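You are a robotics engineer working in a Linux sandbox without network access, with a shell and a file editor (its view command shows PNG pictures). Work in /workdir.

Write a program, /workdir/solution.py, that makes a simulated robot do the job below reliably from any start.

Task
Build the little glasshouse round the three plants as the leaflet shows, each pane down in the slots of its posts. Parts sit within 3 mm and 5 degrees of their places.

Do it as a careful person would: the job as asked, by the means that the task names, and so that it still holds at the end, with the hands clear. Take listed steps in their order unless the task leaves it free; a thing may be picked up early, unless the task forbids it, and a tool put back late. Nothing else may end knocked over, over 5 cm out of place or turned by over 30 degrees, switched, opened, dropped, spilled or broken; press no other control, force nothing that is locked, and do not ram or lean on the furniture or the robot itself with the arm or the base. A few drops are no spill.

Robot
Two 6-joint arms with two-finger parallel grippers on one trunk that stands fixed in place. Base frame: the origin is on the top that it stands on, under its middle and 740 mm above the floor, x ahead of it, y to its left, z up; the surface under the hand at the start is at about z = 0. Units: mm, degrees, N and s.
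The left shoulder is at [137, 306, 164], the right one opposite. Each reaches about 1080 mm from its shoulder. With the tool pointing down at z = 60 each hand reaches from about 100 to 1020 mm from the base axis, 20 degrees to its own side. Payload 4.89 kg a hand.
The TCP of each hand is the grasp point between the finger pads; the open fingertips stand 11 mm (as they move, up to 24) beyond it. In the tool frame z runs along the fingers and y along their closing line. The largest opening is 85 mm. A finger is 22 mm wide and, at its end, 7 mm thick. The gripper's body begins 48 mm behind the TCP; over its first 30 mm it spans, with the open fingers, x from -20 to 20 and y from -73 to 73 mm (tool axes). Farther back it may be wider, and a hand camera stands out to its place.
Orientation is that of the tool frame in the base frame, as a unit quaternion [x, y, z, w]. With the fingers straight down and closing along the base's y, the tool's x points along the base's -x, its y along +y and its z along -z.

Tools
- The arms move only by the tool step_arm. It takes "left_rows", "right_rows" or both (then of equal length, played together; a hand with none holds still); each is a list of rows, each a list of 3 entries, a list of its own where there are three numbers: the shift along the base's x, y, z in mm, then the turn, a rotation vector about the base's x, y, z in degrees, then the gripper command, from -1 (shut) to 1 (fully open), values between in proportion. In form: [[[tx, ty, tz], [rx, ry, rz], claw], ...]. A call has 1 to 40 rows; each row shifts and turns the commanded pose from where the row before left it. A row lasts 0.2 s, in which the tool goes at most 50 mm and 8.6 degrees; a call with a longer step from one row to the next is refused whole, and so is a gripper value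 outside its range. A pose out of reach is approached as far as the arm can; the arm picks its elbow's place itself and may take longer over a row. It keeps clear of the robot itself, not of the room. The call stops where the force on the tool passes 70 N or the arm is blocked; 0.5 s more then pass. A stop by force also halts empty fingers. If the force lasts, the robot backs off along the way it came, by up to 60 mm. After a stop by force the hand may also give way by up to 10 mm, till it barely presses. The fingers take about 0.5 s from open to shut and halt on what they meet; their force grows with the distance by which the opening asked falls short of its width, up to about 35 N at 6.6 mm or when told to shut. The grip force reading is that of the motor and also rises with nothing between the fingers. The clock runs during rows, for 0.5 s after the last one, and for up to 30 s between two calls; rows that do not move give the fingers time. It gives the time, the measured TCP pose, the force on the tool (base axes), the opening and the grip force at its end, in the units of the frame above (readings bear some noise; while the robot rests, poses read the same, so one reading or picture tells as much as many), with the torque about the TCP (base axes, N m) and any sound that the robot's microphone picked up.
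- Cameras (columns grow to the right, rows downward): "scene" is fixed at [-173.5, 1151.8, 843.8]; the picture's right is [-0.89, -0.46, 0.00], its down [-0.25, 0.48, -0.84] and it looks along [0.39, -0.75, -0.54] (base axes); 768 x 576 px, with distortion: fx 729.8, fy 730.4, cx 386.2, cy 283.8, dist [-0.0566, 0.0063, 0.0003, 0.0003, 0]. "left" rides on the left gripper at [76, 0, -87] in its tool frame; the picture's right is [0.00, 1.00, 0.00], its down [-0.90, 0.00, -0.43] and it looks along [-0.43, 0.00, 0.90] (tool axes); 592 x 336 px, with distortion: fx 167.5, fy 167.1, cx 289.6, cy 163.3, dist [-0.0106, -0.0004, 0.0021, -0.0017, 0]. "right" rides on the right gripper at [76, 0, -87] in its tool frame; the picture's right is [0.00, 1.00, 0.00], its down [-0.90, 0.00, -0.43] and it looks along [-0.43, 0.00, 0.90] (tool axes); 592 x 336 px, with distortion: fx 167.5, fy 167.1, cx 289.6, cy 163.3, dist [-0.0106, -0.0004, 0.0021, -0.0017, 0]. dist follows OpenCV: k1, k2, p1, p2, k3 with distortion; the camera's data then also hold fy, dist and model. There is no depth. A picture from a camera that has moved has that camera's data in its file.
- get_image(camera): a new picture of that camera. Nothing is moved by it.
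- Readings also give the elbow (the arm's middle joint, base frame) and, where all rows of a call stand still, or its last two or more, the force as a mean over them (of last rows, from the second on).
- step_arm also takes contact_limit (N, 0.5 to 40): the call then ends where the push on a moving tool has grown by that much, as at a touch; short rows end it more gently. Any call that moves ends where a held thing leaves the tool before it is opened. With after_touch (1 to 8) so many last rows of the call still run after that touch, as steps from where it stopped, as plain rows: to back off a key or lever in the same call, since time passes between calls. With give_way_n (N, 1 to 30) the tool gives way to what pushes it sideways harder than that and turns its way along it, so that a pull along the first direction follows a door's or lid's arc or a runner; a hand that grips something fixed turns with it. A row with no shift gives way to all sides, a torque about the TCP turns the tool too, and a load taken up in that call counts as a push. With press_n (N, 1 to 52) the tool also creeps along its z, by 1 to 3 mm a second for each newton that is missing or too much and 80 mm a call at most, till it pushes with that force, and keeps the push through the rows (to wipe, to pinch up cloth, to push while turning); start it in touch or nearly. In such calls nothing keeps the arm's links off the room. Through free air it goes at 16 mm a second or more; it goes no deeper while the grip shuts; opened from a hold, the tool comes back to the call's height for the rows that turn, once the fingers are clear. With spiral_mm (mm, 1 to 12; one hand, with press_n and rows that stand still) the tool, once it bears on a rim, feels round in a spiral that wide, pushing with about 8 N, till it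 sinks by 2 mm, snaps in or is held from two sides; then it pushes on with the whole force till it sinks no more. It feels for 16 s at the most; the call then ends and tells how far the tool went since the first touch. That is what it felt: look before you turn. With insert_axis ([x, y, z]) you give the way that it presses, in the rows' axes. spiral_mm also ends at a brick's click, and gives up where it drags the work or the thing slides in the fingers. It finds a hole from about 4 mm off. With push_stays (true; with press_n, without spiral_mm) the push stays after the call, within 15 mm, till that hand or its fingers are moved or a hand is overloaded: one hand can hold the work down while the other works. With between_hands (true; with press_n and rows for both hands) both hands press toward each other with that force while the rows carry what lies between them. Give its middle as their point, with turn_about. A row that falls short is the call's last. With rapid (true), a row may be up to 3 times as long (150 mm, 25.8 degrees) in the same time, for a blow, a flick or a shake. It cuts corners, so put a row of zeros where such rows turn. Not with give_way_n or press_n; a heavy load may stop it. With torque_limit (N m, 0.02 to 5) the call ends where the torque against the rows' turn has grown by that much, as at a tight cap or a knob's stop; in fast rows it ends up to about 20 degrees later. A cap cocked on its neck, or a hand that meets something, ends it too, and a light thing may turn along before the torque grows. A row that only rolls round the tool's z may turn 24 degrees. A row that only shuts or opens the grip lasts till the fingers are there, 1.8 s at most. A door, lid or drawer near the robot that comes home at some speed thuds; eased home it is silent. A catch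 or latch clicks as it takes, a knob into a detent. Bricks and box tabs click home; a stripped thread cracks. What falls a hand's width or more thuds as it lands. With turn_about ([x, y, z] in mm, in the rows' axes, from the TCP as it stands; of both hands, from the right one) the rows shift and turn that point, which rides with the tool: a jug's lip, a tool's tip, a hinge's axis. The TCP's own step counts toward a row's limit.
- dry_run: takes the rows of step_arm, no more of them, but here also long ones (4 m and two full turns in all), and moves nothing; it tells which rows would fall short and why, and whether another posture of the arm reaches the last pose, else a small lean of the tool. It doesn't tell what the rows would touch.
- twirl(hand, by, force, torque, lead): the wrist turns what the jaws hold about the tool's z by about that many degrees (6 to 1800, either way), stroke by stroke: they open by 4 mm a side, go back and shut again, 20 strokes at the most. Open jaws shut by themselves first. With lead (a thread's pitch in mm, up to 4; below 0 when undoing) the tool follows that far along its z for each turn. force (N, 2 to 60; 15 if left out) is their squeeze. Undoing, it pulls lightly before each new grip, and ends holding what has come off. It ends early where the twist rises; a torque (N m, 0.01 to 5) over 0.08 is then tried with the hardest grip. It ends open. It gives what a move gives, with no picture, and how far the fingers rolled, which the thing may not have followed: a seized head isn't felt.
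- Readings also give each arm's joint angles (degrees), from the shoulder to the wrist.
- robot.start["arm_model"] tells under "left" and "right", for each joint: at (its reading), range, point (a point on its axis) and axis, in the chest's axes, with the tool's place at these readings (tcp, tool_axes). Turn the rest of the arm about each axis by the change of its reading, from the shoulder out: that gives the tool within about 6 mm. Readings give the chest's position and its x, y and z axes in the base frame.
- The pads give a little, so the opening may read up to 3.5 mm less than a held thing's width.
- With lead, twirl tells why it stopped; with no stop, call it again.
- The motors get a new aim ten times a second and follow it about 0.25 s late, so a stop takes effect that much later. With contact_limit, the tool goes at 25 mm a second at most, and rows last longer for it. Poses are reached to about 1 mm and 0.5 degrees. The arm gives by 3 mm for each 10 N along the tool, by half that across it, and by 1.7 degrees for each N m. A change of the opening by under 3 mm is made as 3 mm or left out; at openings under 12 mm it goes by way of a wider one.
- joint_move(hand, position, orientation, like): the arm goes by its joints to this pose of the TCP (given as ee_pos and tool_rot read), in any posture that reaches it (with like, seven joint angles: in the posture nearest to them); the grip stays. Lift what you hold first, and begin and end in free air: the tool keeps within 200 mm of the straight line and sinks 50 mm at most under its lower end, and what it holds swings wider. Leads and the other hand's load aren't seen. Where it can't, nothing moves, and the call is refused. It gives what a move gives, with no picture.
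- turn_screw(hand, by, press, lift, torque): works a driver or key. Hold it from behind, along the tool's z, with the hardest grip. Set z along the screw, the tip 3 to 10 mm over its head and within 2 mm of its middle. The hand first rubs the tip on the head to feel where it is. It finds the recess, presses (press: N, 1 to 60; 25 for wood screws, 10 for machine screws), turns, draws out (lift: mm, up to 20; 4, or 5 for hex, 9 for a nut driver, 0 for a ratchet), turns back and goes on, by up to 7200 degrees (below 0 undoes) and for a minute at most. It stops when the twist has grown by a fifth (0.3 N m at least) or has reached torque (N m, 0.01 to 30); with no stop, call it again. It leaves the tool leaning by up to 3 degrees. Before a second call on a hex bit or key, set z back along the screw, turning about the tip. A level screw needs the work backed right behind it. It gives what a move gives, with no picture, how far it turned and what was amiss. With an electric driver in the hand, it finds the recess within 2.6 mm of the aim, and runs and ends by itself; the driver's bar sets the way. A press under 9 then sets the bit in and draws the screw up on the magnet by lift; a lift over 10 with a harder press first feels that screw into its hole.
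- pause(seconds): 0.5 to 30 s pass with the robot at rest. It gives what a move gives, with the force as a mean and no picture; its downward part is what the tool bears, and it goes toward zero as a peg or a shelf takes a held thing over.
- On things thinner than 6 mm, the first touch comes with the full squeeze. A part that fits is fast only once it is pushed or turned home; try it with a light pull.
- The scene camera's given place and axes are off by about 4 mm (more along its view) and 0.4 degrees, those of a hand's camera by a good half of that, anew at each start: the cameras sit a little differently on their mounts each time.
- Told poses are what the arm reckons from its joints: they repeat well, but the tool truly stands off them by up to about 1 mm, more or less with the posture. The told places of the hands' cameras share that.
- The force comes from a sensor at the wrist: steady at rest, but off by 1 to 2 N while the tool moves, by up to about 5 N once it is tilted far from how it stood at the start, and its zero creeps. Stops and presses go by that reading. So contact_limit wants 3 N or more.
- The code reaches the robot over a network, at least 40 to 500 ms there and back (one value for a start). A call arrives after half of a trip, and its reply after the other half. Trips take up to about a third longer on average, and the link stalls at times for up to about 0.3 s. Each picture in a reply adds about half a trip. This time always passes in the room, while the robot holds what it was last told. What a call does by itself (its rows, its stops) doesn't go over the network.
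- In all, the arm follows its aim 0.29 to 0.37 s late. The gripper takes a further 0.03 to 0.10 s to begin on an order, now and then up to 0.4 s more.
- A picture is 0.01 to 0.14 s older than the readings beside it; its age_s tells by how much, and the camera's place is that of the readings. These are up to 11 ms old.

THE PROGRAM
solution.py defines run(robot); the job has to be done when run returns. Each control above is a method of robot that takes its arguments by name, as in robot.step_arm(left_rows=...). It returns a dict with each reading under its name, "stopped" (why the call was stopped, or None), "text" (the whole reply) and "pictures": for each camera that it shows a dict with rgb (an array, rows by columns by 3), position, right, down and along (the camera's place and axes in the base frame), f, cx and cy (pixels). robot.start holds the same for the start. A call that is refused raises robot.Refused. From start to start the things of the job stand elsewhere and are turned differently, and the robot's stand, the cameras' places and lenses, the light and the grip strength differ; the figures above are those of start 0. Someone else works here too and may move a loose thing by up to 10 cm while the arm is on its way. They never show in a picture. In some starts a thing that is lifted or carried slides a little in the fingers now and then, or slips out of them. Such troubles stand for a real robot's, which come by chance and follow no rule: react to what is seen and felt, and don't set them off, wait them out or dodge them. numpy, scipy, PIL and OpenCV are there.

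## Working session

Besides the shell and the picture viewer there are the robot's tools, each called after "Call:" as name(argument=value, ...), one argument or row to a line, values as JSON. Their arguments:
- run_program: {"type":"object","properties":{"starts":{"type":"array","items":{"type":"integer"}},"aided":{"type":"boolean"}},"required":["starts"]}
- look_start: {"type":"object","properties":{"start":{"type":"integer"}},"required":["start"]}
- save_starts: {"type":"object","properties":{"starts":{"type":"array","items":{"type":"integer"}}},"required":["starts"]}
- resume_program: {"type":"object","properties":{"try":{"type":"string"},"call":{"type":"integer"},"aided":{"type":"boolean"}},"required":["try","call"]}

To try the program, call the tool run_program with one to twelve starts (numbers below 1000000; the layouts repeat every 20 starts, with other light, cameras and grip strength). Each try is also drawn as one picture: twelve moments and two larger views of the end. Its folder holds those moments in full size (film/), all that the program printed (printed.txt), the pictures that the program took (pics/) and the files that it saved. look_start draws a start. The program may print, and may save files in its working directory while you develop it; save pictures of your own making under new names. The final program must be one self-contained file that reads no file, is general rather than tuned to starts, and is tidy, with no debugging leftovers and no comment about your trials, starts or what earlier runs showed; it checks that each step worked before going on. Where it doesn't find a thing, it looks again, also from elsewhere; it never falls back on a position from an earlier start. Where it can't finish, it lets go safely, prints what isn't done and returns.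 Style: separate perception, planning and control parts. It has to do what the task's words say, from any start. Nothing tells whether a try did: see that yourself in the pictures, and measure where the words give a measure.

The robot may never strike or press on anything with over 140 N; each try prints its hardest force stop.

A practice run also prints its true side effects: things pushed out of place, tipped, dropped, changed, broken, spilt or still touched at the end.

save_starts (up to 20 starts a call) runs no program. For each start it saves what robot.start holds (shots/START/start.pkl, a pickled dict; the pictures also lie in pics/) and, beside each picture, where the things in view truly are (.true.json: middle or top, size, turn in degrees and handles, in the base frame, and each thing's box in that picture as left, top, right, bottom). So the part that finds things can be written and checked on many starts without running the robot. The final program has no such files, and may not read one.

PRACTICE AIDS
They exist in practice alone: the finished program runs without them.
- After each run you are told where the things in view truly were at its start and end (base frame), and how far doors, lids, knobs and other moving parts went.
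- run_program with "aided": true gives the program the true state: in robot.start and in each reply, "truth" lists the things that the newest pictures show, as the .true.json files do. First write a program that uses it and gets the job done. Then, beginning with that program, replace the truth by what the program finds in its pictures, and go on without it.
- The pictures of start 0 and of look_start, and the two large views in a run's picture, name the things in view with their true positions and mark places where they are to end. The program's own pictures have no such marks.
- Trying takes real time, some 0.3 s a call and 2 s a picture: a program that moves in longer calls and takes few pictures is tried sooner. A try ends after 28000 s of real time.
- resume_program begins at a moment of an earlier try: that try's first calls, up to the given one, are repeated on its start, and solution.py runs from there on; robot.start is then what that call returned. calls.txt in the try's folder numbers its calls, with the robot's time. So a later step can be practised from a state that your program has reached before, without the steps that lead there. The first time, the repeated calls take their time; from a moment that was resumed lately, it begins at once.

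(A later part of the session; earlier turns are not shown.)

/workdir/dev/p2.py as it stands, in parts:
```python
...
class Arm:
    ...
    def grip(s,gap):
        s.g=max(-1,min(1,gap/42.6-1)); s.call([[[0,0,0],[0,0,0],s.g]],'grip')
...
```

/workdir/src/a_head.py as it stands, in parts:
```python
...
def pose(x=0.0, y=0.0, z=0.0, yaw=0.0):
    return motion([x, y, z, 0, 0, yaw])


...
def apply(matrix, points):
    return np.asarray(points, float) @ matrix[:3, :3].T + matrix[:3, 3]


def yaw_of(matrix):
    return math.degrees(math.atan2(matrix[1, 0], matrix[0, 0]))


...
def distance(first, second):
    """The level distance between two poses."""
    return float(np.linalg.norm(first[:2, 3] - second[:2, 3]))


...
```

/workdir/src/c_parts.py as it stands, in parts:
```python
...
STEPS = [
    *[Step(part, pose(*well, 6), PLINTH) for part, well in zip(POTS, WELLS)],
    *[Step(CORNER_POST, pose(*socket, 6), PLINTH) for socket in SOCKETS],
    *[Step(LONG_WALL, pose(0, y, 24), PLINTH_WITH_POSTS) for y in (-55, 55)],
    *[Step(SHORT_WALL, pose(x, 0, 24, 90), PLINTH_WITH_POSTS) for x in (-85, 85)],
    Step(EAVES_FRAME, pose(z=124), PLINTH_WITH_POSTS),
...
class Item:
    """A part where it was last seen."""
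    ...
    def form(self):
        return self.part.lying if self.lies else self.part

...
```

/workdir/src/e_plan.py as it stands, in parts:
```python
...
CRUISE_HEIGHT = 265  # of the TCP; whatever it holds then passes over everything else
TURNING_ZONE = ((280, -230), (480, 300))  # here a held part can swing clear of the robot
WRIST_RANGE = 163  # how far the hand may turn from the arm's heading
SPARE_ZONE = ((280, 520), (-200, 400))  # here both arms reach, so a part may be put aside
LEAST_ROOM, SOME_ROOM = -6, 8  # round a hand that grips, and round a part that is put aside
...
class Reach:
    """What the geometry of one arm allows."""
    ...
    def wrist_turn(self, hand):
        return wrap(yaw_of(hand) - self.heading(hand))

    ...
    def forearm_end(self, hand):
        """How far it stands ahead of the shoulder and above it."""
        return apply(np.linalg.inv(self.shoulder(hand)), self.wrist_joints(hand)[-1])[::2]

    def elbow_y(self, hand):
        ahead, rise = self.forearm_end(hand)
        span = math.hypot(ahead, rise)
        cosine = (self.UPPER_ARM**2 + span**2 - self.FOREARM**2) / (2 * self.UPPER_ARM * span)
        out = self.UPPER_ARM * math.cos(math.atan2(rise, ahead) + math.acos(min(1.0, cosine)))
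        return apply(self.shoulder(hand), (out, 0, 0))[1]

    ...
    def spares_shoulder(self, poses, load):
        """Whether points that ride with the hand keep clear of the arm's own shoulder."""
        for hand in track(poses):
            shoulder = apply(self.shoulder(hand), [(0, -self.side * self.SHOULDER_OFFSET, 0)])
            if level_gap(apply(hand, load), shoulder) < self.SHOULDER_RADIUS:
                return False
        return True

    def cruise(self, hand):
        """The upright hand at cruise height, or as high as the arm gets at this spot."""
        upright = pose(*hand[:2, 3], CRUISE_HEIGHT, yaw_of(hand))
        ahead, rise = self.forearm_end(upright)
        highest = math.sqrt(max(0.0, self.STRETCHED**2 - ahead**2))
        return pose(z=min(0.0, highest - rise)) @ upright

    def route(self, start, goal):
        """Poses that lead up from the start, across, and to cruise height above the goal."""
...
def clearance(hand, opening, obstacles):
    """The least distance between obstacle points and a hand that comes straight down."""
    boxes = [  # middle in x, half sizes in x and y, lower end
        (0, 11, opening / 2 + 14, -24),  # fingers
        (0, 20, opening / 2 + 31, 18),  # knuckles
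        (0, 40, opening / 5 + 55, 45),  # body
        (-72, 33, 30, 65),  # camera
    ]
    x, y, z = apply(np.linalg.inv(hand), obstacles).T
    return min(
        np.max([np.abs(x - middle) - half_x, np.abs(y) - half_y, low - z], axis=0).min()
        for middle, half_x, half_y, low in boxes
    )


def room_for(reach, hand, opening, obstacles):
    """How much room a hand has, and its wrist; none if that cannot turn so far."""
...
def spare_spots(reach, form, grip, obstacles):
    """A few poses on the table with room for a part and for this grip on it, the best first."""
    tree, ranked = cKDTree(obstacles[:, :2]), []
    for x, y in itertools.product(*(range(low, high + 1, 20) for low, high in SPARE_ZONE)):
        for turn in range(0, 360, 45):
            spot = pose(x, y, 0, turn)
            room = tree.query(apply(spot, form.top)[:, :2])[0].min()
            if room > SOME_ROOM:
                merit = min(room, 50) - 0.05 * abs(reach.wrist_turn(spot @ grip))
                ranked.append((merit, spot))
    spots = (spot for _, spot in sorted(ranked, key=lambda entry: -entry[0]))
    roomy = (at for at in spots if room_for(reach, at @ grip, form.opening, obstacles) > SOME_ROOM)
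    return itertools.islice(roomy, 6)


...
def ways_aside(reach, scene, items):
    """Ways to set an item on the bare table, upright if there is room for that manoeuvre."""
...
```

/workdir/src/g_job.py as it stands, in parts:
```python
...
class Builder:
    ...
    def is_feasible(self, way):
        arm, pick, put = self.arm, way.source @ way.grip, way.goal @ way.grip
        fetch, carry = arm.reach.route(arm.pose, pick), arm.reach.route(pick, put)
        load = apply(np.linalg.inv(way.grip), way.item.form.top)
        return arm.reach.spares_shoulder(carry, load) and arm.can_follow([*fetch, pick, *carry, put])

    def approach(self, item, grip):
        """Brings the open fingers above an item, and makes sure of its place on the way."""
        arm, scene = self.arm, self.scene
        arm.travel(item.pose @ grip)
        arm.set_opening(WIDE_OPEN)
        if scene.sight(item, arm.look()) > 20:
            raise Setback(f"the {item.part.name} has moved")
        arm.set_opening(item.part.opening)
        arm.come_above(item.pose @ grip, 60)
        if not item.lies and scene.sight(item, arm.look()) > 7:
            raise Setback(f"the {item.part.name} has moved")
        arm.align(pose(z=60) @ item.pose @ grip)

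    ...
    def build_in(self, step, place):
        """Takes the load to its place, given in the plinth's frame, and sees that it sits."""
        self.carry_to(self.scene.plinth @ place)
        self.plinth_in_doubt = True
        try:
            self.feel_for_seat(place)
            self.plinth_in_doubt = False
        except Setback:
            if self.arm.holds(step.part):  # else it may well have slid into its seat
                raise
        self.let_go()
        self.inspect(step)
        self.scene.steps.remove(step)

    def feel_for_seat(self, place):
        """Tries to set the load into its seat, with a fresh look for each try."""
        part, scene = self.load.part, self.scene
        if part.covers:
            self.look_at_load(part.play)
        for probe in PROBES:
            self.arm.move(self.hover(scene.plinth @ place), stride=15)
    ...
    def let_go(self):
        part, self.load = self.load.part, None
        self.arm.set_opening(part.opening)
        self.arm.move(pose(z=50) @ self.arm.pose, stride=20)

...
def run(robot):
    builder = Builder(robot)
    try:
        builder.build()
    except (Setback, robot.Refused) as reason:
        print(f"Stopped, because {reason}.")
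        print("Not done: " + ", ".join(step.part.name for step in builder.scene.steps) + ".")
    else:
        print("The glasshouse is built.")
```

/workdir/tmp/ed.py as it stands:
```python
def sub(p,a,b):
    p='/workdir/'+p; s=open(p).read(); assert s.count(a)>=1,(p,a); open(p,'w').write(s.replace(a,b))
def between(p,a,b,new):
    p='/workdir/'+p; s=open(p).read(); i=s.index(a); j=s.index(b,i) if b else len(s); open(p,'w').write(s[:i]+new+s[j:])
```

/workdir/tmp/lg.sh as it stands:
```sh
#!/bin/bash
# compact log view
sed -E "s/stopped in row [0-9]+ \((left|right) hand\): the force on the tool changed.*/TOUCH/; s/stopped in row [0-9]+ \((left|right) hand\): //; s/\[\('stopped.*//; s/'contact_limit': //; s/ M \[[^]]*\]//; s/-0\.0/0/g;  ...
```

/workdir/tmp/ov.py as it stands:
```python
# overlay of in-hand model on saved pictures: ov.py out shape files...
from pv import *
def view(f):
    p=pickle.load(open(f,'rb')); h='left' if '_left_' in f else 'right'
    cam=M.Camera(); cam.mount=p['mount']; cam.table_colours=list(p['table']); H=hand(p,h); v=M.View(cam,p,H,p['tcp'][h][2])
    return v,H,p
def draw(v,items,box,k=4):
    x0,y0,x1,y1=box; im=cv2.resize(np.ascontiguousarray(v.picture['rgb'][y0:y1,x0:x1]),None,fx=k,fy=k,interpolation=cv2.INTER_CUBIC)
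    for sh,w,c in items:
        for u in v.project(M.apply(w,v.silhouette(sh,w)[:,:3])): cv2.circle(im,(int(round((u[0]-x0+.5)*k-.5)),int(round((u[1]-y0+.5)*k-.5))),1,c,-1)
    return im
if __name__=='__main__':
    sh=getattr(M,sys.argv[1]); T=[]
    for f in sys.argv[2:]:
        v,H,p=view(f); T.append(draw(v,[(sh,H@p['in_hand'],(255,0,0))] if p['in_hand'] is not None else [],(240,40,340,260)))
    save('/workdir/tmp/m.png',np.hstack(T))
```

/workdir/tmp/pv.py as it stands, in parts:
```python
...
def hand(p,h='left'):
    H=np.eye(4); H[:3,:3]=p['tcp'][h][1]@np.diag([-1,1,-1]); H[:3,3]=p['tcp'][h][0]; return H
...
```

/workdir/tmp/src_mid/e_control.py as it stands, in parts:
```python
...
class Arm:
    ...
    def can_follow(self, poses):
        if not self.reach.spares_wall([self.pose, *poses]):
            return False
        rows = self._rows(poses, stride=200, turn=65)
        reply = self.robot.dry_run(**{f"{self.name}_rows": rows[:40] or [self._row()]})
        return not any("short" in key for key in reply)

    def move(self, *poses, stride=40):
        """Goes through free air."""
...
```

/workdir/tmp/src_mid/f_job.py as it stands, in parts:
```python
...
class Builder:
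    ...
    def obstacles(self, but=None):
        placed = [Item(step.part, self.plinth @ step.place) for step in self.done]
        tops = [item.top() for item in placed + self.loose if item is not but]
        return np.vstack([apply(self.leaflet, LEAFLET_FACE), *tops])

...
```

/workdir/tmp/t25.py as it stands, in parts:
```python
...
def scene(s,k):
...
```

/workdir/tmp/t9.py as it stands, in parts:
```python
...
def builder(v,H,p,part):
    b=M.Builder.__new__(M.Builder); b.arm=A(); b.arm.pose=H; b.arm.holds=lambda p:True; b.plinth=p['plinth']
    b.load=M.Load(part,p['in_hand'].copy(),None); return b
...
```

```bash
cd /workdir && for s in 113 119 102; do echo "== $s"; tmp/lg.sh 024_start$s 190 | grep -v "plinth \(held\|done\|x\|survey\)\|fit \|AIM\|DONE" | awk '/INJECT/{p++} p>='$([ $s = 102 ] && echo 2 || echo 1) | sed "s/\[('roof[^)]*) ('eave[^)]*)//; s/('long[^)]*) //g; s/('shor[^)]*) //g" | grep -v "^STEP" | head -34; done; ls runs/024_start119/*.pkl | tail -22 | xargs -n1 basename | tr '\n' ' '
```

```text
== 113
  INJECT
    dry 1 [('left hand would fall short' "row 1 (row 1: the arm would meet the robot's body; short by 29.0 mm and 10.0 degrees; another posture of the arm reaches the last pose)")]
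  SETBACK injected drop
  survey  ('yell' [258 270 0 0]) ('blue' [530 6 0 0]) ('shor' [314 
  SETBACK the yellow pot lies on its side
    dry 15 [('left hand would fall short' "row 4 5 (row 4: the arm would meet the robot's body; short by 86.0 mm and 9.0 degrees; another posture of the arm reaches the last pose)")]
    dry 14 [('left hand would fall short' "row 4 5 (row 4: the arm would meet the robot's body; short by 86.0 mm and 9.0 degrees; another posture of the arm reaches the last pose)")]
    dry 13 [('left hand would fall short' "row 4 5 (row 4: the arm would meet the robot's body; short by 86.0 mm and 9.0 degrees; another posture of the arm reaches the last pose)")]
    dry 13 [('left hand would fall short' "row 4 5 (row 4: the arm would meet the robot's body; short by 86.0 mm and 9.0 degrees; another posture of the arm reaches the last pose)")]
    dry 14 [('left hand would fall short' "row 4 5 (row 4: the arm would meet the robot's body; short by 86.0 mm and 9.0 degrees; another posture of the arm reaches the last pose)")]
    dry 14 [('left hand would fall short' "row 4 5 (row 4: the arm would meet the robot's body; short by 86.0 mm and 9.0 degrees; another posture of the arm reaches the last pose)")]
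    dry 13 [('left hand would fall short' "row 4 5 (row 4: the arm would meet the robot's body; short by 86.0 mm and 9.0 degrees; another posture of the arm reaches the last pose)")]
    dry 14 [('left hand would fall short' "row 4 5 (row 4: the arm would meet the robot's body; short by 86.0 mm and 9.0 degrees; another posture of the arm reaches the last pose)")]
  CHANGE ARMS
  cal right [-3.1 -0.5 1.9 -0.2 -0.3 -0.2] plinth [352 7 0 79] err [-0.3 0 -0.5]
    dry 16 [('right hand would fall short' 'row 15 16 (row 15: joint 3 at its end (1 is at the shoulder); short by 72.0 mm and 0.0 degrees; no clear posture reaches the last pose from here)'
    dry 15 [('right hand would fall short' 'row 14 15 (row 14: joint 3 at its end (1 is at the shoulder); short by 76.0 mm and 0.0 degrees; no clear posture reaches the last pose from here)'
    dry 15 [('right hand would fall short' 'row 14 (row 14: joint 3 at its end (1 is at the shoulder); short by 50.0 mm and 0.0 degrees; another posture of the arm reaches the last pose)')]
    dry 16 [('right hand would fall short' 'row 15 16 (row 15: joint 3 at its end (1 is at the shoulder); short by 47.0 mm and 0.0 degrees; no clear posture reaches the last pose from here)'
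    dry 16 [('right hand would fall short' 'row 16 (row 16: joint 3 at its end (1 is at the shoulder); short by 99.0 mm and 22.0 degrees; no clear posture reaches the last pose from here; it
    dry 15 [('right hand would fall short' 'row 14 15 (row 14: joint 3 at its end (1 is at the shoulder); short by 76.0 mm and 0.0 degrees; no clear posture reaches the last pose from here)'
    dry 15 [('right hand would fall short' 'row 14 (row 14: joint 3 at its end (1 is at the shoulder); short by 50.0 mm and 0.0 degrees; another posture of the arm reaches the last pose)')]
    dry 15 [('right hand would fall short' 'row 14 15 (row 14: joint 3 at its end (1 is at the shoulder); short by 19.0 mm and 0.0 degrees; no clear posture reaches the last pose from here)'
    dry 14 [('right hand would fall short' 'row 13 14 (row 13: joint 3 at its end (1 is at the shoulder); short by 58.0 mm and 0.0 degrees; no clear posture reaches the last pose from here)'
  WAY right yellow pot lies [260 276 0 -123] grip [15 -7 36 180] 25 -> lies [520 380 0 0]
  sight moved 11.5 err [10.1 14.1 0 'tilt' 82]
  took [248 272 61 51] gap 44.0 elbow err -2
    dry 16 [('right hand would fall short' 'row 16 (row 16: joint 3 at its end (1 is at the shoulder); short by 18.0 mm and 0.0 degrees; no clear posture reaches the last pose from here; it 
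    call r t 237.7 {} [526.0 361.6 22.7] F [-0.9 -2.6 5.0] gap 42.8 the force on the tool passed its limit at 78 N (the readin [('stops so far' '1 the hardest at 78 N') ('stopped in row 40 (
  SETBACK the right arm was the force on the tool passed its limit at 78 N (the readings are from after the stop); the commanded pose is now the measured one
    call r t 256.3 {7} [248.8 272.5 31.2] F [0 0.1 0.6] gap 42.8 TOUCH
    call r t 257.6 {5} [248.8 272.5 31.2] F [0.2 -0.1 0.8] gap 42.8 TOUCH
    dry 14 [('right hand would fall short' 'row 13 14 (row 13: joint 3 at its end (1 is at the shoulder); short by 72.0 mm and 0.0 degrees; no clear posture reaches the last pose from here)'
    dry 13 [('right hand would fall short' 'row 12 13 (row 12: joint 3 at its end (1 is at the shoulder); short by 76.0 mm and 0.0 degrees; no clear posture reaches the last pose from here)'
== 119
  INJECT
  SETBACK injected drop
  CHANGE ARMS
  survey  ('yell' [218 182 0 0]) ('blue' [454 14 0 0]) ('shor' [310
  SETBACK the yellow pot lies on its side
    dry 14 [('left hand would fall short' "row 14 (row 14: the arm would meet the robot's body; short by 109.0 mm and 0.0 degrees; no clear posture reaches the last pose from here; it does w
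  WAY left yellow pot lies [218 182 0 4] grip [15 -7 36 0] 25 -> lies [280 380 0 135]
  sight moved 7.0 err [3.4 2.2 0 'tilt' 180]
  SETBACK the fingers did not close on the yellow pot
    dry 15 [('left hand would fall short' "row 15 (row 15: the arm would meet the robot's body; short by 39.0 mm and 0.0 degrees; no clear posture reaches the last pose from here; it does wi
    dry 17 [('left hand would fall short' "row 7 8 17 (row 7: the arm would meet the robot's body; short by 44.0 mm and 5.0 degrees; another posture of the arm reaches the last pose)")]
  WAY left yellow pot lies [221 183 0 7] grip [15 -7 36 0] 25 -> lies [280 380 0 135]
  SETBACK the yellow pot is not lying there
  SETBACK the yellow pot lies on its side
    dry 15 [('left hand would fall short' "row 15 (row 15: the arm would meet the robot's body; short by 111.0 mm and 0.0 degrees; no clear posture reaches the last pose from here; it does w
  WAY left yellow pot lies [209 183 0 0] grip [15 -7 36 0] 25 -> lies [280 380 0 135]
  sight moved 183.9 err [6.4 1.5 0 'tilt' 180]
  SETBACK the yellow pot has moved
    dry 23 [('left hand would fall short' "row 11 12 23 (row 11: the arm would meet the robot's body; short by 72.0 mm and 12.0 degrees; no clear posture reaches the last pose from here; it 
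    dry 23 [('left hand would fall short' "row 11 12 (row 11: the arm would meet the robot's body; short by 72.0 mm and 12.0 degrees; another posture of the arm reaches the last pose)")]
    dry 23 [('left hand would fall short' "row 11 12 23 (row 11: the arm would meet the robot's body; short by 72.0 mm and 12.0 degrees; another posture of the arm reaches the last pose)")]
    dry 23 [('left hand would fall short' "row 11 12 23 (row 11: the arm would meet the robot's body; short by 72.0 mm and 12.0 degrees; no clear posture reaches the last pose from here; it 
    dry 23 [('left hand would fall short' "row 11 12 (row 11: the arm would meet the robot's body; short by 72.0 mm and 12.0 degrees; another posture of the arm reaches the last pose)")]
    dry 23 [('left hand would fall short' "row 11 12 23 (row 11: the arm would meet the robot's body; short by 72.0 mm and 12.0 degrees; another posture of the arm reaches the last pose)")]
    dry 17 [('left hand would fall short' "row 8 9 (row 8: the arm would meet the robot's body; short by 74.0 mm and 13.0 degrees; another posture of the arm reaches the last pose)")]
    dry 19 [('left hand would fall short' "row 8 9 18 19 (row 8: the arm would meet the robot's body; short by 74.0 mm and 13.0 degrees; no clear posture reaches the last pose from here)")]
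    dry 17 [('left hand would fall short' "row 8 9 (row 8: the arm would meet the robot's body; short by 74.0 mm and 13.0 degrees; another posture of the arm reaches the last pose)")]
    dry 17 [('left hand would fall short' "row 8 9 (row 8: the arm would meet the robot's body; short by 74.0 mm and 13.0 degrees; another posture of the arm reaches the last pose)")]
    dry 18 [('left hand would fall short' "row 8 9 (row 8: the arm would meet the robot's body; short by 74.0 mm and 13.0 degrees; another posture of the arm reaches the last pose)")]
    dry 17 [('left hand would fall short' "row 8 9 (row 8: the arm would meet the robot's body; short by 74.0 mm and 13.0 degrees; another posture of the arm reaches the last pose)")]
    dry 13 [('left hand would fall short' "row 13 (row 13: the arm would meet the robot's body; short by 111.0 mm and 0.0 degrees; no clear posture reaches the last pose from here; it does w
    dry 25 [('left hand would fall short' "row 25 (row 25: the arm would meet the robot's body; short by 105.0 mm and 0.0 degrees; no clear posture reaches the last pose from here; it does w
    dry 17 [('left hand would fall short' "row 8 9 (row 8: the arm would meet the robot's body; short by 68.0 mm and 7.0 degrees; another posture of the arm reaches the last pose)")]
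    dry 23 [('left hand would fall short' "row 23 (row 23: the arm would meet the robot's body; short by 24.0 mm and 0.0 degrees; no clear posture reaches the last pose from here; it does wi
== 102
  INJECT
  SETBACK injected drop
  survey  ('corn_L' [478 390 0 154])] leafl
  WAY left corner post lies [478 390 0 154] grip [40 0 25 0] 0 -> lies [380 -120 0 0]
  sight moved 2.8 err [0.8 -0.1 -0.1 'tilt' 90]
  took [444 410 50 154] gap 20.1 elbow err 6
    call l t 565.3 {8.0} [420.2 -119.2 25.5] F [-1.0 1.5 2.5] gap 20.1 TOUCH
  WAY left corner post lies [380 -120 0 0] grip [45 0 26 0] 40 -> up [500 40 0 -45]
  sight moved 0.6 err [0.6 -0.9 0 'tilt' 90]
  took [425 -120 51 0] gap 20.1 elbow err 5
    call l t 589.4 {} [436.3 -85.0 265.5] F [-1.3 -0.8 0.3] gap 0.0 the held thing left the tool; the commanded pose is now the [('heard' 'thud') ('stopped in row 10 (left hand)' 'the held t
  SETBACK a part has slipped out of the fingers
  survey  ('corn_L' [508 -138 0 38])] leafl
  WAY left corner post lies [508 -138 0 38] grip [0 0 25 0] 0 -> lies [380 -120 0 0]
  sight moved 2.3 err [1.6 -1.0 -0.2 'tilt' 90]
  took [510 -139 49 39] gap 20.1 elbow err 5
    call l t 647.2 {8.0} [380.4 -120.2 24.8] F [-0.9 0 1.0] gap 20.1 TOUCH
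  WAY left corner post lies [380 -120 0 0] grip [45 0 26 0] 40 -> up [500 40 0 -45]
  sight moved 1.2 err [1.0 -1.6 0 'tilt' 90]
    call l t 664.8 {} [426.1 -120.9 50.8] F [0.9 -0.1 -1.0] gap 0.0 the held thing left the tool; the commanded pose is now the  
  SETBACK a part has slipped out of the fingers
  survey  ('corn_L' [385 -120 0 178])] leaf
  WAY left corner post lies [385 -120 0 178] grip [-40 0 25 180] 0 -> lies [380 -120 0 0]
  sight moved 1.7 err [1.0 -1.6 0.1 'tilt' 90]
  took [426 -123 50 -3] gap 20.1 elbow err 5
    call l t 714.3 {} [425.2 -122.8 175.8] F [-0.7 0.4 -0.3] gap 0.0 the held thing left the tool; the commanded pose is now the  [('heard' 'thud') ('stopped in row 5 (left hand)' 'the held 
  SETBACK a part has slipped out of the fingers
  survey  ('corn_L' [412 -114 0 -156])] lea
  WAY left corner post lies [412 -114 0 -156] grip [45 0 26 0] 40 -> up [500 40 0 -45]
  sight moved 2.8 err [-0.3 -1.5 -0.7 'tilt' 90]
  took [371 -134 50 -157] gap 20.1 elbow err 3
    call l t 775.5 {8.0} [488.5 51.4 109.5] F [-3.8 1.5 0] gap 20.1 TOUCH
  sight moved 1.7 err [-0.5 0 0.1]
  sight moved 3.5 err [1.1 -0.8 1.8]
x019_right_01x.pkl x020_right_01sight.pkl x021_right_01sight.pkl x022_right_01grip.pkl x023_left_01survey.pkl x024_left_01survey.pkl x025_left_01survey.pkl x026_left_01survey.pkl x027_left_01survey.pkl x028_left_01survey.pkl x029_left_01survey.pkl x030_left_01sight.pkl x031_left_01sight.pkl x032_left_01sight.pkl x033_left_01sight.pkl x034_left_01sight.pkl x035_left_01sight.pkl x036_left_01sight.pkl x037_left_01sight.pkl x038_left_01sight.pkl x039_left_01sight.pkl x040_left_01sight.pkl 
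```

View /workdir/runs/024_start113/film.png

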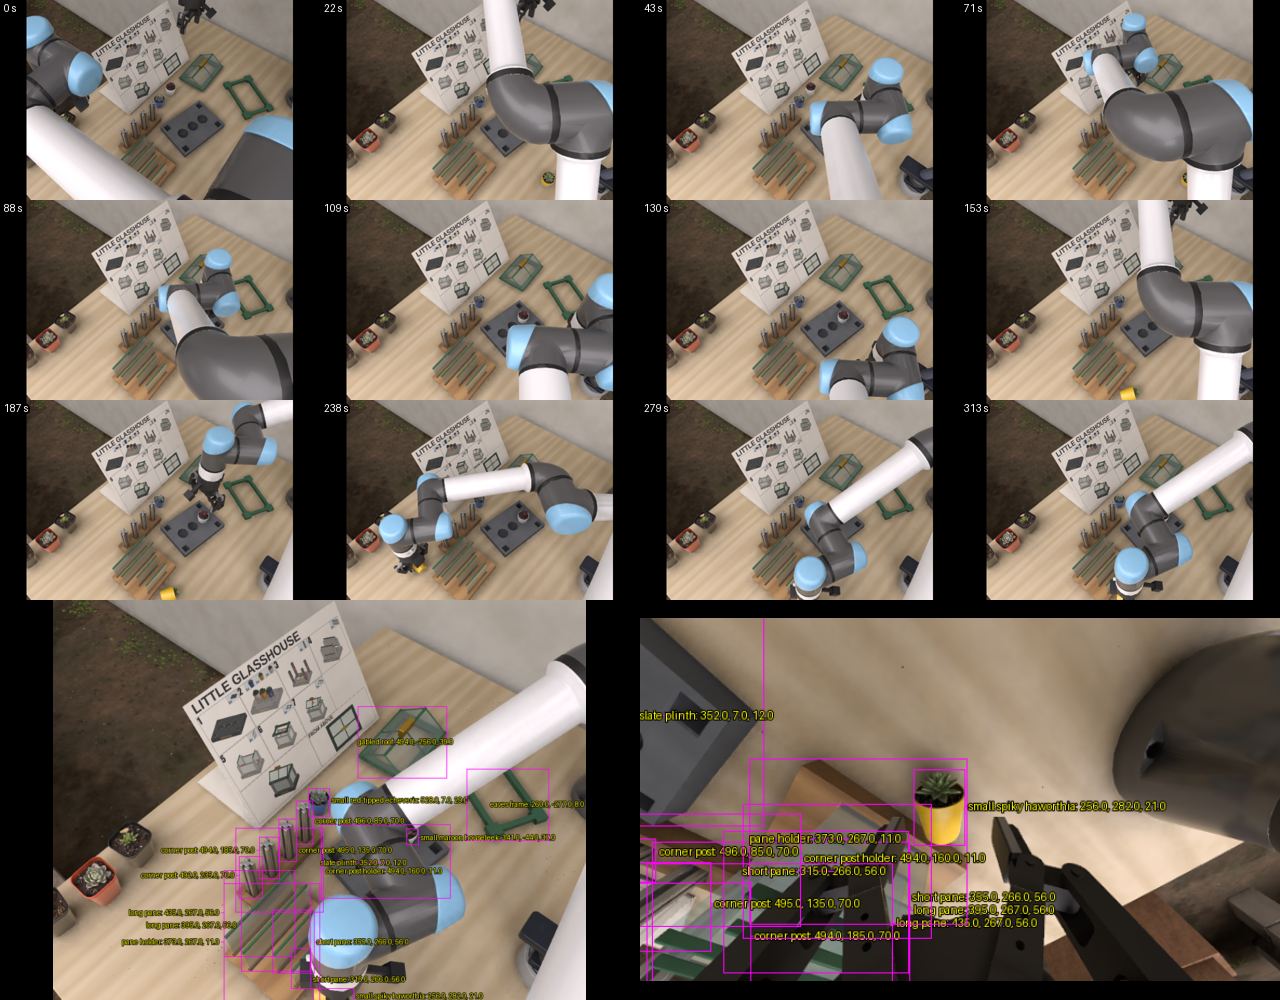

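```bash
cd /workdir && for s in 114 116; do echo "== $s"; tmp/lg.sh 024_start$s 420 | grep -v "plinth \(held\|done\|x\|survey\)\|fit \|AIM\|DONE" | awk '/INJECT/{p++} p>='$([ $s = 116 ] && echo 2 || echo 1) | grep -v "^STEP" | sed 's/another posture.*//; s/no clear posture.*//' | awk '!seen[$0]++' | head -12 | awk '/dry/{print substr($0,1,130); next}{print}'; done; grep -n "left the tool\|slid" runs/024_start102/calls.txt | cut -c1-250 | head; ls runs/024_start102 | grep -v pkl
```

```text
== 114
  INJECT
  SETBACK injected drop
  survey [('roof' [458 -136 0 89]) ('eave' [244 -170 0 26]) ('whit_L' [550 33 0 -130]) ('yell' [486 196 0 0]) ('blue' [498 114 0 0]) ('long' [338 408 6 117]) ('long' [302 390 6 117]) ('shor' [266 372 6 115]) ('shor' [232 352 6 115]) ('corn' [496 376 7 85]) ('corn' [518 474 7 85]) ('corn' [484 328 7 76]) ('corn' [508 426 7 76])] leaflet [590 20 0 0] wall -500.0
  CHANGE ARMS
  cal right [-0.1 0.6 2.6 0.1 -0.1 0] plinth [319 113 0 85] err [-0.7 0.1 0.5]
  SETBACK neither arm can move the white pot
  survey [('roof' [458 -136 0 89]) ('eave' [244 -170 0 26]) ('whit_L' [547 33 0 -130]) ('yell' [486 196 0 0]) ('blue' [496 110 0 0]) ('long' [302 390 6 117]) ('long' [338 408 6 117]) ('shor' [266 374 6 115]) ('shor' [232 354 6 115]) ('corn' [484 328 7 76]) ('corn' [496 376 7 76]) ('corn' [508 426 7 76]) ('corn' [518 474 7 85])] leaflet [590 20 0 0] wall -500.0
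  survey [('roof' [458 -136 0 89]) ('eave' [244 -170 0 26]) ('whit_L' [550 33 0 -130]) ('yell' [486 196 0 0]) ('blue' [498 112 0 0]) ('long' [338 408 6 117]) ('long' [304 386 6 117]) ('shor' [266 372 6 115]) ('shor' [232 354 6 115]) ('corn' [484 328 7 85]) ('corn' [496 376 7 85]) ('corn' [518 474 7 85]) ('corn' [508 426 7 76])] leaflet [590 20 0 0] wall -500.0
  survey [('roof' [458 -136 0 89]) ('eave' [244 -170 0 26]) ('whit_L' [547 33 0 -130]) ('yell' [486 196 0 0]) ('blue' [496 110 0 0]) ('long' [338 408 6 117]) ('long' [302 390 6 117]) ('shor' [266 372 6 118]) ('shor' [232 352 6 118]) ('corn' [484 328 7 85]) ('corn' [496 376 7 76]) ('corn' [508 426 7 76]) ('corn' [518 474 7 85])] leaflet [590 20 0 0] wall -500.0
  survey [('roof' [458 -136 0 89]) ('eave' [244 -170 0 26]) ('whit_L' [550 33 0 -130]) ('yell' [486 196 0 0]) ('blue' [498 114 0 0]) ('long' [338 408 6 117]) ('long' [302 390 6 117]) ('shor' [266 372 6 115]) ('shor' [232 354 6 115]) ('corn' [496 376 7 85]) ('corn' [484 328 7 85]) ('corn' [518 474 7 85]) ('corn' [508 426 7 76])] leaflet [590 20 0 0] wall -500.0
  survey [('roof' [458 -136 0 89]) ('eave' [244 -170 0 26]) ('whit_L' [547 33 0 -130]) ('yell' [486 196 0 0]) ('blue' [496 110 0 0]) ('long' [302 390 6 117]) ('long' [338 408 6 117]) ('shor' [266 372 6 118]) ('shor' [230 354 6 118]) ('corn' [484 328 7 85]) ('corn' [496 376 7 76]) ('corn' [508 426 7 76]) ('corn' [518 474 7 85])] leaflet [590 20 0 0] wall -500.0
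  survey [('roof' [458 -136 0 89]) ('eave' [244 -170 0 26]) ('whit_L' [550 33 0 -130]) ('yell' [486 196 0 0]) ('blue' [498 112 0 0]) ('long' [338 408 6 117]) ('long' [302 390 6 117]) ('shor' [266 372 6 115]) ('shor' [232 354 6 115]) ('corn' [484 328 7 85]) ('corn' [496 376 7 85]) ('corn' [518 474 7 85]) ('corn' [508 426 7 76])] leaflet [590 20 0 0] wall -500.0
== 116
  INJECT
  SETBACK injected drop
  survey [('roof' [446 -186 0 86]) ('eave' [196 -232 0 59]) ('long' [280 316 6 87]) ('long' [320 316 6 87]) ('shor' [202 320 6 87]) ('shor' [242 320 6 87]) ('corn_L' [247 183 0 -177])] leaflet [535 -30 0 0] wall -545.0
  CHANGE ARMS
  cal right [0.8 -3.0 -4.7 -0.1 -0.2 0.2] plinth [193 52 0 80] err [0.2 -0.3 -0.2]
  SETBACK neither arm can move the corner post
  survey [('roof' [446 -184 0 86]) ('eave' [194 -232 0 59]) ('long' [320 316 6 87]) ('long' [280 316 6 87]) ('shor' [202 320 6 87]) ('shor' [240 318 6 87]) ('corn_L' [247 183 0 -177])] leaflet [535 -30 0 0] wall -545.0
  survey [('roof' [446 -184 0 86]) ('eave' [196 -232 0 59]) ('long' [280 316 6 87]) ('long' [320 316 6 87]) ('shor' [202 320 6 87]) ('shor' [242 320 6 87]) ('corn_L' [247 183 0 -177])] leaflet [535 -30 0 0] wall -545.0
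  survey [('roof' [446 -186 0 86]) ('eave' [196 -232 0 59]) ('long' [320 316 6 87]) ('long' [280 318 6 87]) ('shor' [202 320 6 87]) ('shor' [240 318 6 87]) ('corn_L' [247 183 0 -177])] leaflet [535 -30 0 0] wall -545.0
  survey [('roof' [446 -186 0 86]) ('eave' [196 -232 0 59]) ('long' [320 316 6 87]) ('long' [280 316 6 87]) ('shor' [202 320 6 87]) ('shor' [240 318 6 87]) ('corn_L' [247 183 0 -177])] leaflet [535 -30 0 0] wall -545.0
  survey [('roof' [446 -184 0 86]) ('eave' [194 -232 0 59]) ('long' [280 316 6 87]) ('long' [320 316 6 87]) ('shor' [202 320 6 87]) ('shor' [240 320 6 87]) ('corn_L' [247 183 0 -177])] leaflet [535 -30 0 0] wall -545.0
  survey [('roof' [446 -184 0 86]) ('eave' [196 -232 0 59]) ('long' [320 316 6 87]) ('long' [280 316 6 87]) ('shor' [202 320 6 87]) ('shor' [240 318 6 87]) ('corn_L' [247 183 0 -177])] leaflet [535 -30 0 0] wall -545.0
calls.txt
film
film.png
log.txt
pics
printed.txt
solution.py
```

```bash
cd /workdir/tmp && python - <<'E'
from ed import *
sub('src/e_plan.py','''        (0, 40, opening / 5 + 55, 45),  # body
''','''        (0, 20, opening / 5 + 55, 45),  # links
        (0, 40, 45, 70),  # body
''')
sub('src/e_plan.py','SPARE_ZONE = ((280, 520), (-200, 400))  # here both arms reach, so a part may be put aside','SPARE_ZONE = ((210, 490), (-220, 480))  # here a part may be put aside')
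sub('src/e_plan.py','TURNING_ZONE =','SKYLINE = 140  # nothing but the leaflet stands higher till the roof is on\nTURNING_ZONE =')
between('src/e_plan.py','    for x, y in itertools.product(*(range(low','    spots = (spot','''    xs, ys = (range(low, high + 1, 20) for low, high in SPARE_ZONE)
    for x, y, yaw in itertools.product(xs, ys, range(0, 360, 45)):
        spot = pose(x, y, 0, yaw)
        room = tree.query(apply(spot, form.top)[:, :2])[0].min()
        if room > SOME_ROOM and reach.is_at_ease(spot @ grip):
            ranked.append((min(room, 50) - 0.05 * abs(reach.wrist_turn(spot @ grip)), spot))
''')
sub('src/e_plan.py','''    def elbow_y(self''','''    def is_at_ease(self, hand):
        """Whether the arm is neither folded up nor stretched out."""
        return 190 < self.forearm_end(hand)[0] < 690

    def elbow_y(self''')
between('src/g_job.py','        arm, pick, put = self.arm, way.source','    def approach','''        arm, pick, put = self.arm, way.source @ way.grip, way.goal @ way.grip
        fetch, carry = arm.reach.route(arm.pose, pick), arm.reach.route(pick, put)
        load = apply(np.linalg.inv(way.grip), way.item.form.top)
        return (
            min(hand[2, 3] for hand in carry) > SKYLINE + way.grip[2, 3]
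            and arm.reach.spares_shoulder(carry, load)
            and arm.can_follow([*fetch, pick, *carry, put])
        )

''')
sub('src/g_job.py','''        self.let_go()


def run''','''        self.let_go()

    def withdraw(self):
        """Lifts the hand clear of everything."""
        if self.arm.pose[2, 3] < SKYLINE + 50:
            with contextlib.suppress(Setback):
                self.arm.move(self.arm.reach.cruise(self.arm.pose))


def run''')
sub('src/g_job.py','''        print(f"Stopped, because''','''        builder.withdraw()
        print(f"Stopped, because''')
E
cat > t27.py <<'E'
exec(open('t25.py').read().split("R=M.Reach(1)")[0])
R=M.Reach(1)
for s,k,P in ((14,0,M.pose(550,33,0,-130)),(16,6,M.pose(247,183,0,-177)),(13,1,M.pose(260,276,0,-123))):
    S=scene(s,k if s!=13 else 0)
    if s==14: S.leaflet=M.pose(590,20)
    if s==16:
        S=scene(s,3); S.loose=[i for i in S.loose if i.part is not M.CORNER_POST]
        for st in M.STEPS[3:7]:
            if M.distance(S.plinth@st.place,M.pose(262,126))>20: S.steps.remove(st)
    part=M.STEPS[k].part; S.loose=[i for i in S.loose if i.part is not part]; it=M.Item(part,P,True); O=S.obstacles(); S.loose.append(it)
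    for R in (M.Reach(1),M.Reach(-1)):
        t0=time.time()
        print(s,R.side,[int(max(-99,M.room_for(R,it.pose@g,part.opening,O))) for g in it.form.grips],[[(int(w[0,3]),int(w[1,3]),int(M.yaw_of(w))) for w in M.spare_spots(R,it.form,g,O)][:4] for g in it.form.righting_grips],len(list(M.ways_aside(R,S,[it]))),'%.1fs'%(time.time()-t0))
E
python t27.py; timeout 400 python t25.py
```

```text
[3.69482223e-13 1.53477231e-12 0.00000000e+00]
14 1 [4, 5, -12, -1, 0, 0] [[(410, 480, 89), (430, 480, 89), (430, 460, 89), (410, 460, 89)], [(210, -40, 135), (410, 480, 89), (430, 480, 89), (210, -40, 180)]] 34 0.9s
14 -1 [4, 5, -99, -1, -99, 0] [[(210, -40, 135), (210, -40, 180), (230, -40, 180), (470, 40, 180)], [(210, -40, 135), (210, -40, 180), (230, -40, 180), (210, 240, -135)]] 34 1.0s
16 1 [0, -6, -8, -8, -9, -9, -99, -1, -19, -19] [[(390, 60, -45), (410, 60, -45), (390, 80, -45), (410, 80, -45)], [(470, 40, 89), (470, 60, 89), (470, 80, 89), (490, 480, -90)]] 19 1.2s
16 -1 [0, -6, -8, -8, -9, -9, -8, -1, -19, -19] [[(370, 60, 45), (370, 40, 45), (390, 40, 45), (370, 20, 45)], [(430, 60, -135), (430, 40, -135), (410, 20, -135), (430, 20, -135)]] 14 1.2s
13 1 [-7, -3, -18, -18, -99, 6] [[(310, 480, 45), (290, 460, 45), (270, 440, 45), (250, 420, 45)], [(210, 100, 180), (210, 80, 180), (210, 60, 180), (490, 440, 135)]] 14 1.1s
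13 -1 [-99, -3, -99, -18, -99, 6] [[(210, 160, 89), (210, 140, 89), (210, 120, 89), (210, 100, 89)], [(210, 100, -135), (210, 120, -135), (210, 440, -90), (210, 140, -135)]] 24 1.1s
[3.69482223e-13 1.53477231e-12 0.00000000e+00]
0 ['--rrrSrr', 'Srrrr-Sr'] 8.6s
1 ['rrSSrSSr', 'rr-r-rrr'] 7.2s
2 ['rSSSSSSS', 'rrrr-rr-'] 6.3s
3 ['rrrrrSrr', 'rrrrrrrr'] 7.3s
4 ['rrrrrrr-', 'SrSrrrrr'] 9.1s
5 ['SrrSrrSS', '--rr-rrS'] 7.7s
7 ['rrr-rrrr', 'rrrSrrrr'] 8.0s
8 ['rr-rr--r', 'rrrrrrSr'] 7.7s
9 ['rrrrrr--', '-rrr-rSr'] 9.1s
10 ['--rr-rr-', 'rrSrrrrr'] 8.8s
11 ['rSrrrrr-', 'rrrrrrrr'] 8.9s
12 ['rrrSr--r', 'rrrrrrS-'] 8.9s
13 ['rrr--r-r', 'rrr-rrrr'] 9.2s
14 ['rrrr-rr-', 'rr-Srrrr'] 7.0s
15 ['rrrrrrrr', 'r--rrrrr'] 9.8s
16 ['rrrrr-rr', '-r--rrrr'] 9.2s
17 ['r-rrrr-r', 'Srrrrrrr'] 9.1s
18 ['rrrrrrrr', 'rr--rrrr'] 10.2s
19 ['rrrrrrrr', 'rr-SrSrr'] 9.7s
```

```bash
cd /workdir && ls && wc -l src/* dev/* && cat mk.sh && cat tmp/lg.sh
```

```text
dev
mk.sh
pics
runs
shots
solution.py
src
start0
tmp
   137 src/a_head.py
   118 src/b_shapes.py
   165 src/c_parts.py
   479 src/d_percept.py
   255 src/e_plan.py
   129 src/f_control.py
   323 src/g_job.py
    39 dev/e1.py
    29 dev/e2.py
    36 dev/explib.py
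    94 dev/hooks.py
   132 dev/p1.py
   170 dev/p2.py
    18 dev/skip.py
    15 dev/stats.py
    28 dev/topple.py
  2167 total
#!/bin/bash
cd /workdir
if [ "$1" = final ]; then cat src/[a-z]_*.py > solution.py; else cat src/[a-z]_*.py dev/hooks.py $2 > solution.py; fi
python -c "import solution" && wc -l solution.py
#!/bin/bash
# compact log view
sed -E "s/stopped in row [0-9]+ \((left|right) hand\): the force on the tool changed.*/TOUCH/; s/stopped in row [0-9]+ \((left|right) hand\): //; s/\[\('stopped.*//; s/'contact_limit': //; s/ M \[[^]]*\]//; s/-0\.0/0/g; s/0\.0([],])/0\1/g; s/, / /g" /workdir/runs/$1/log.txt | cut -c1-${2:-150}
```

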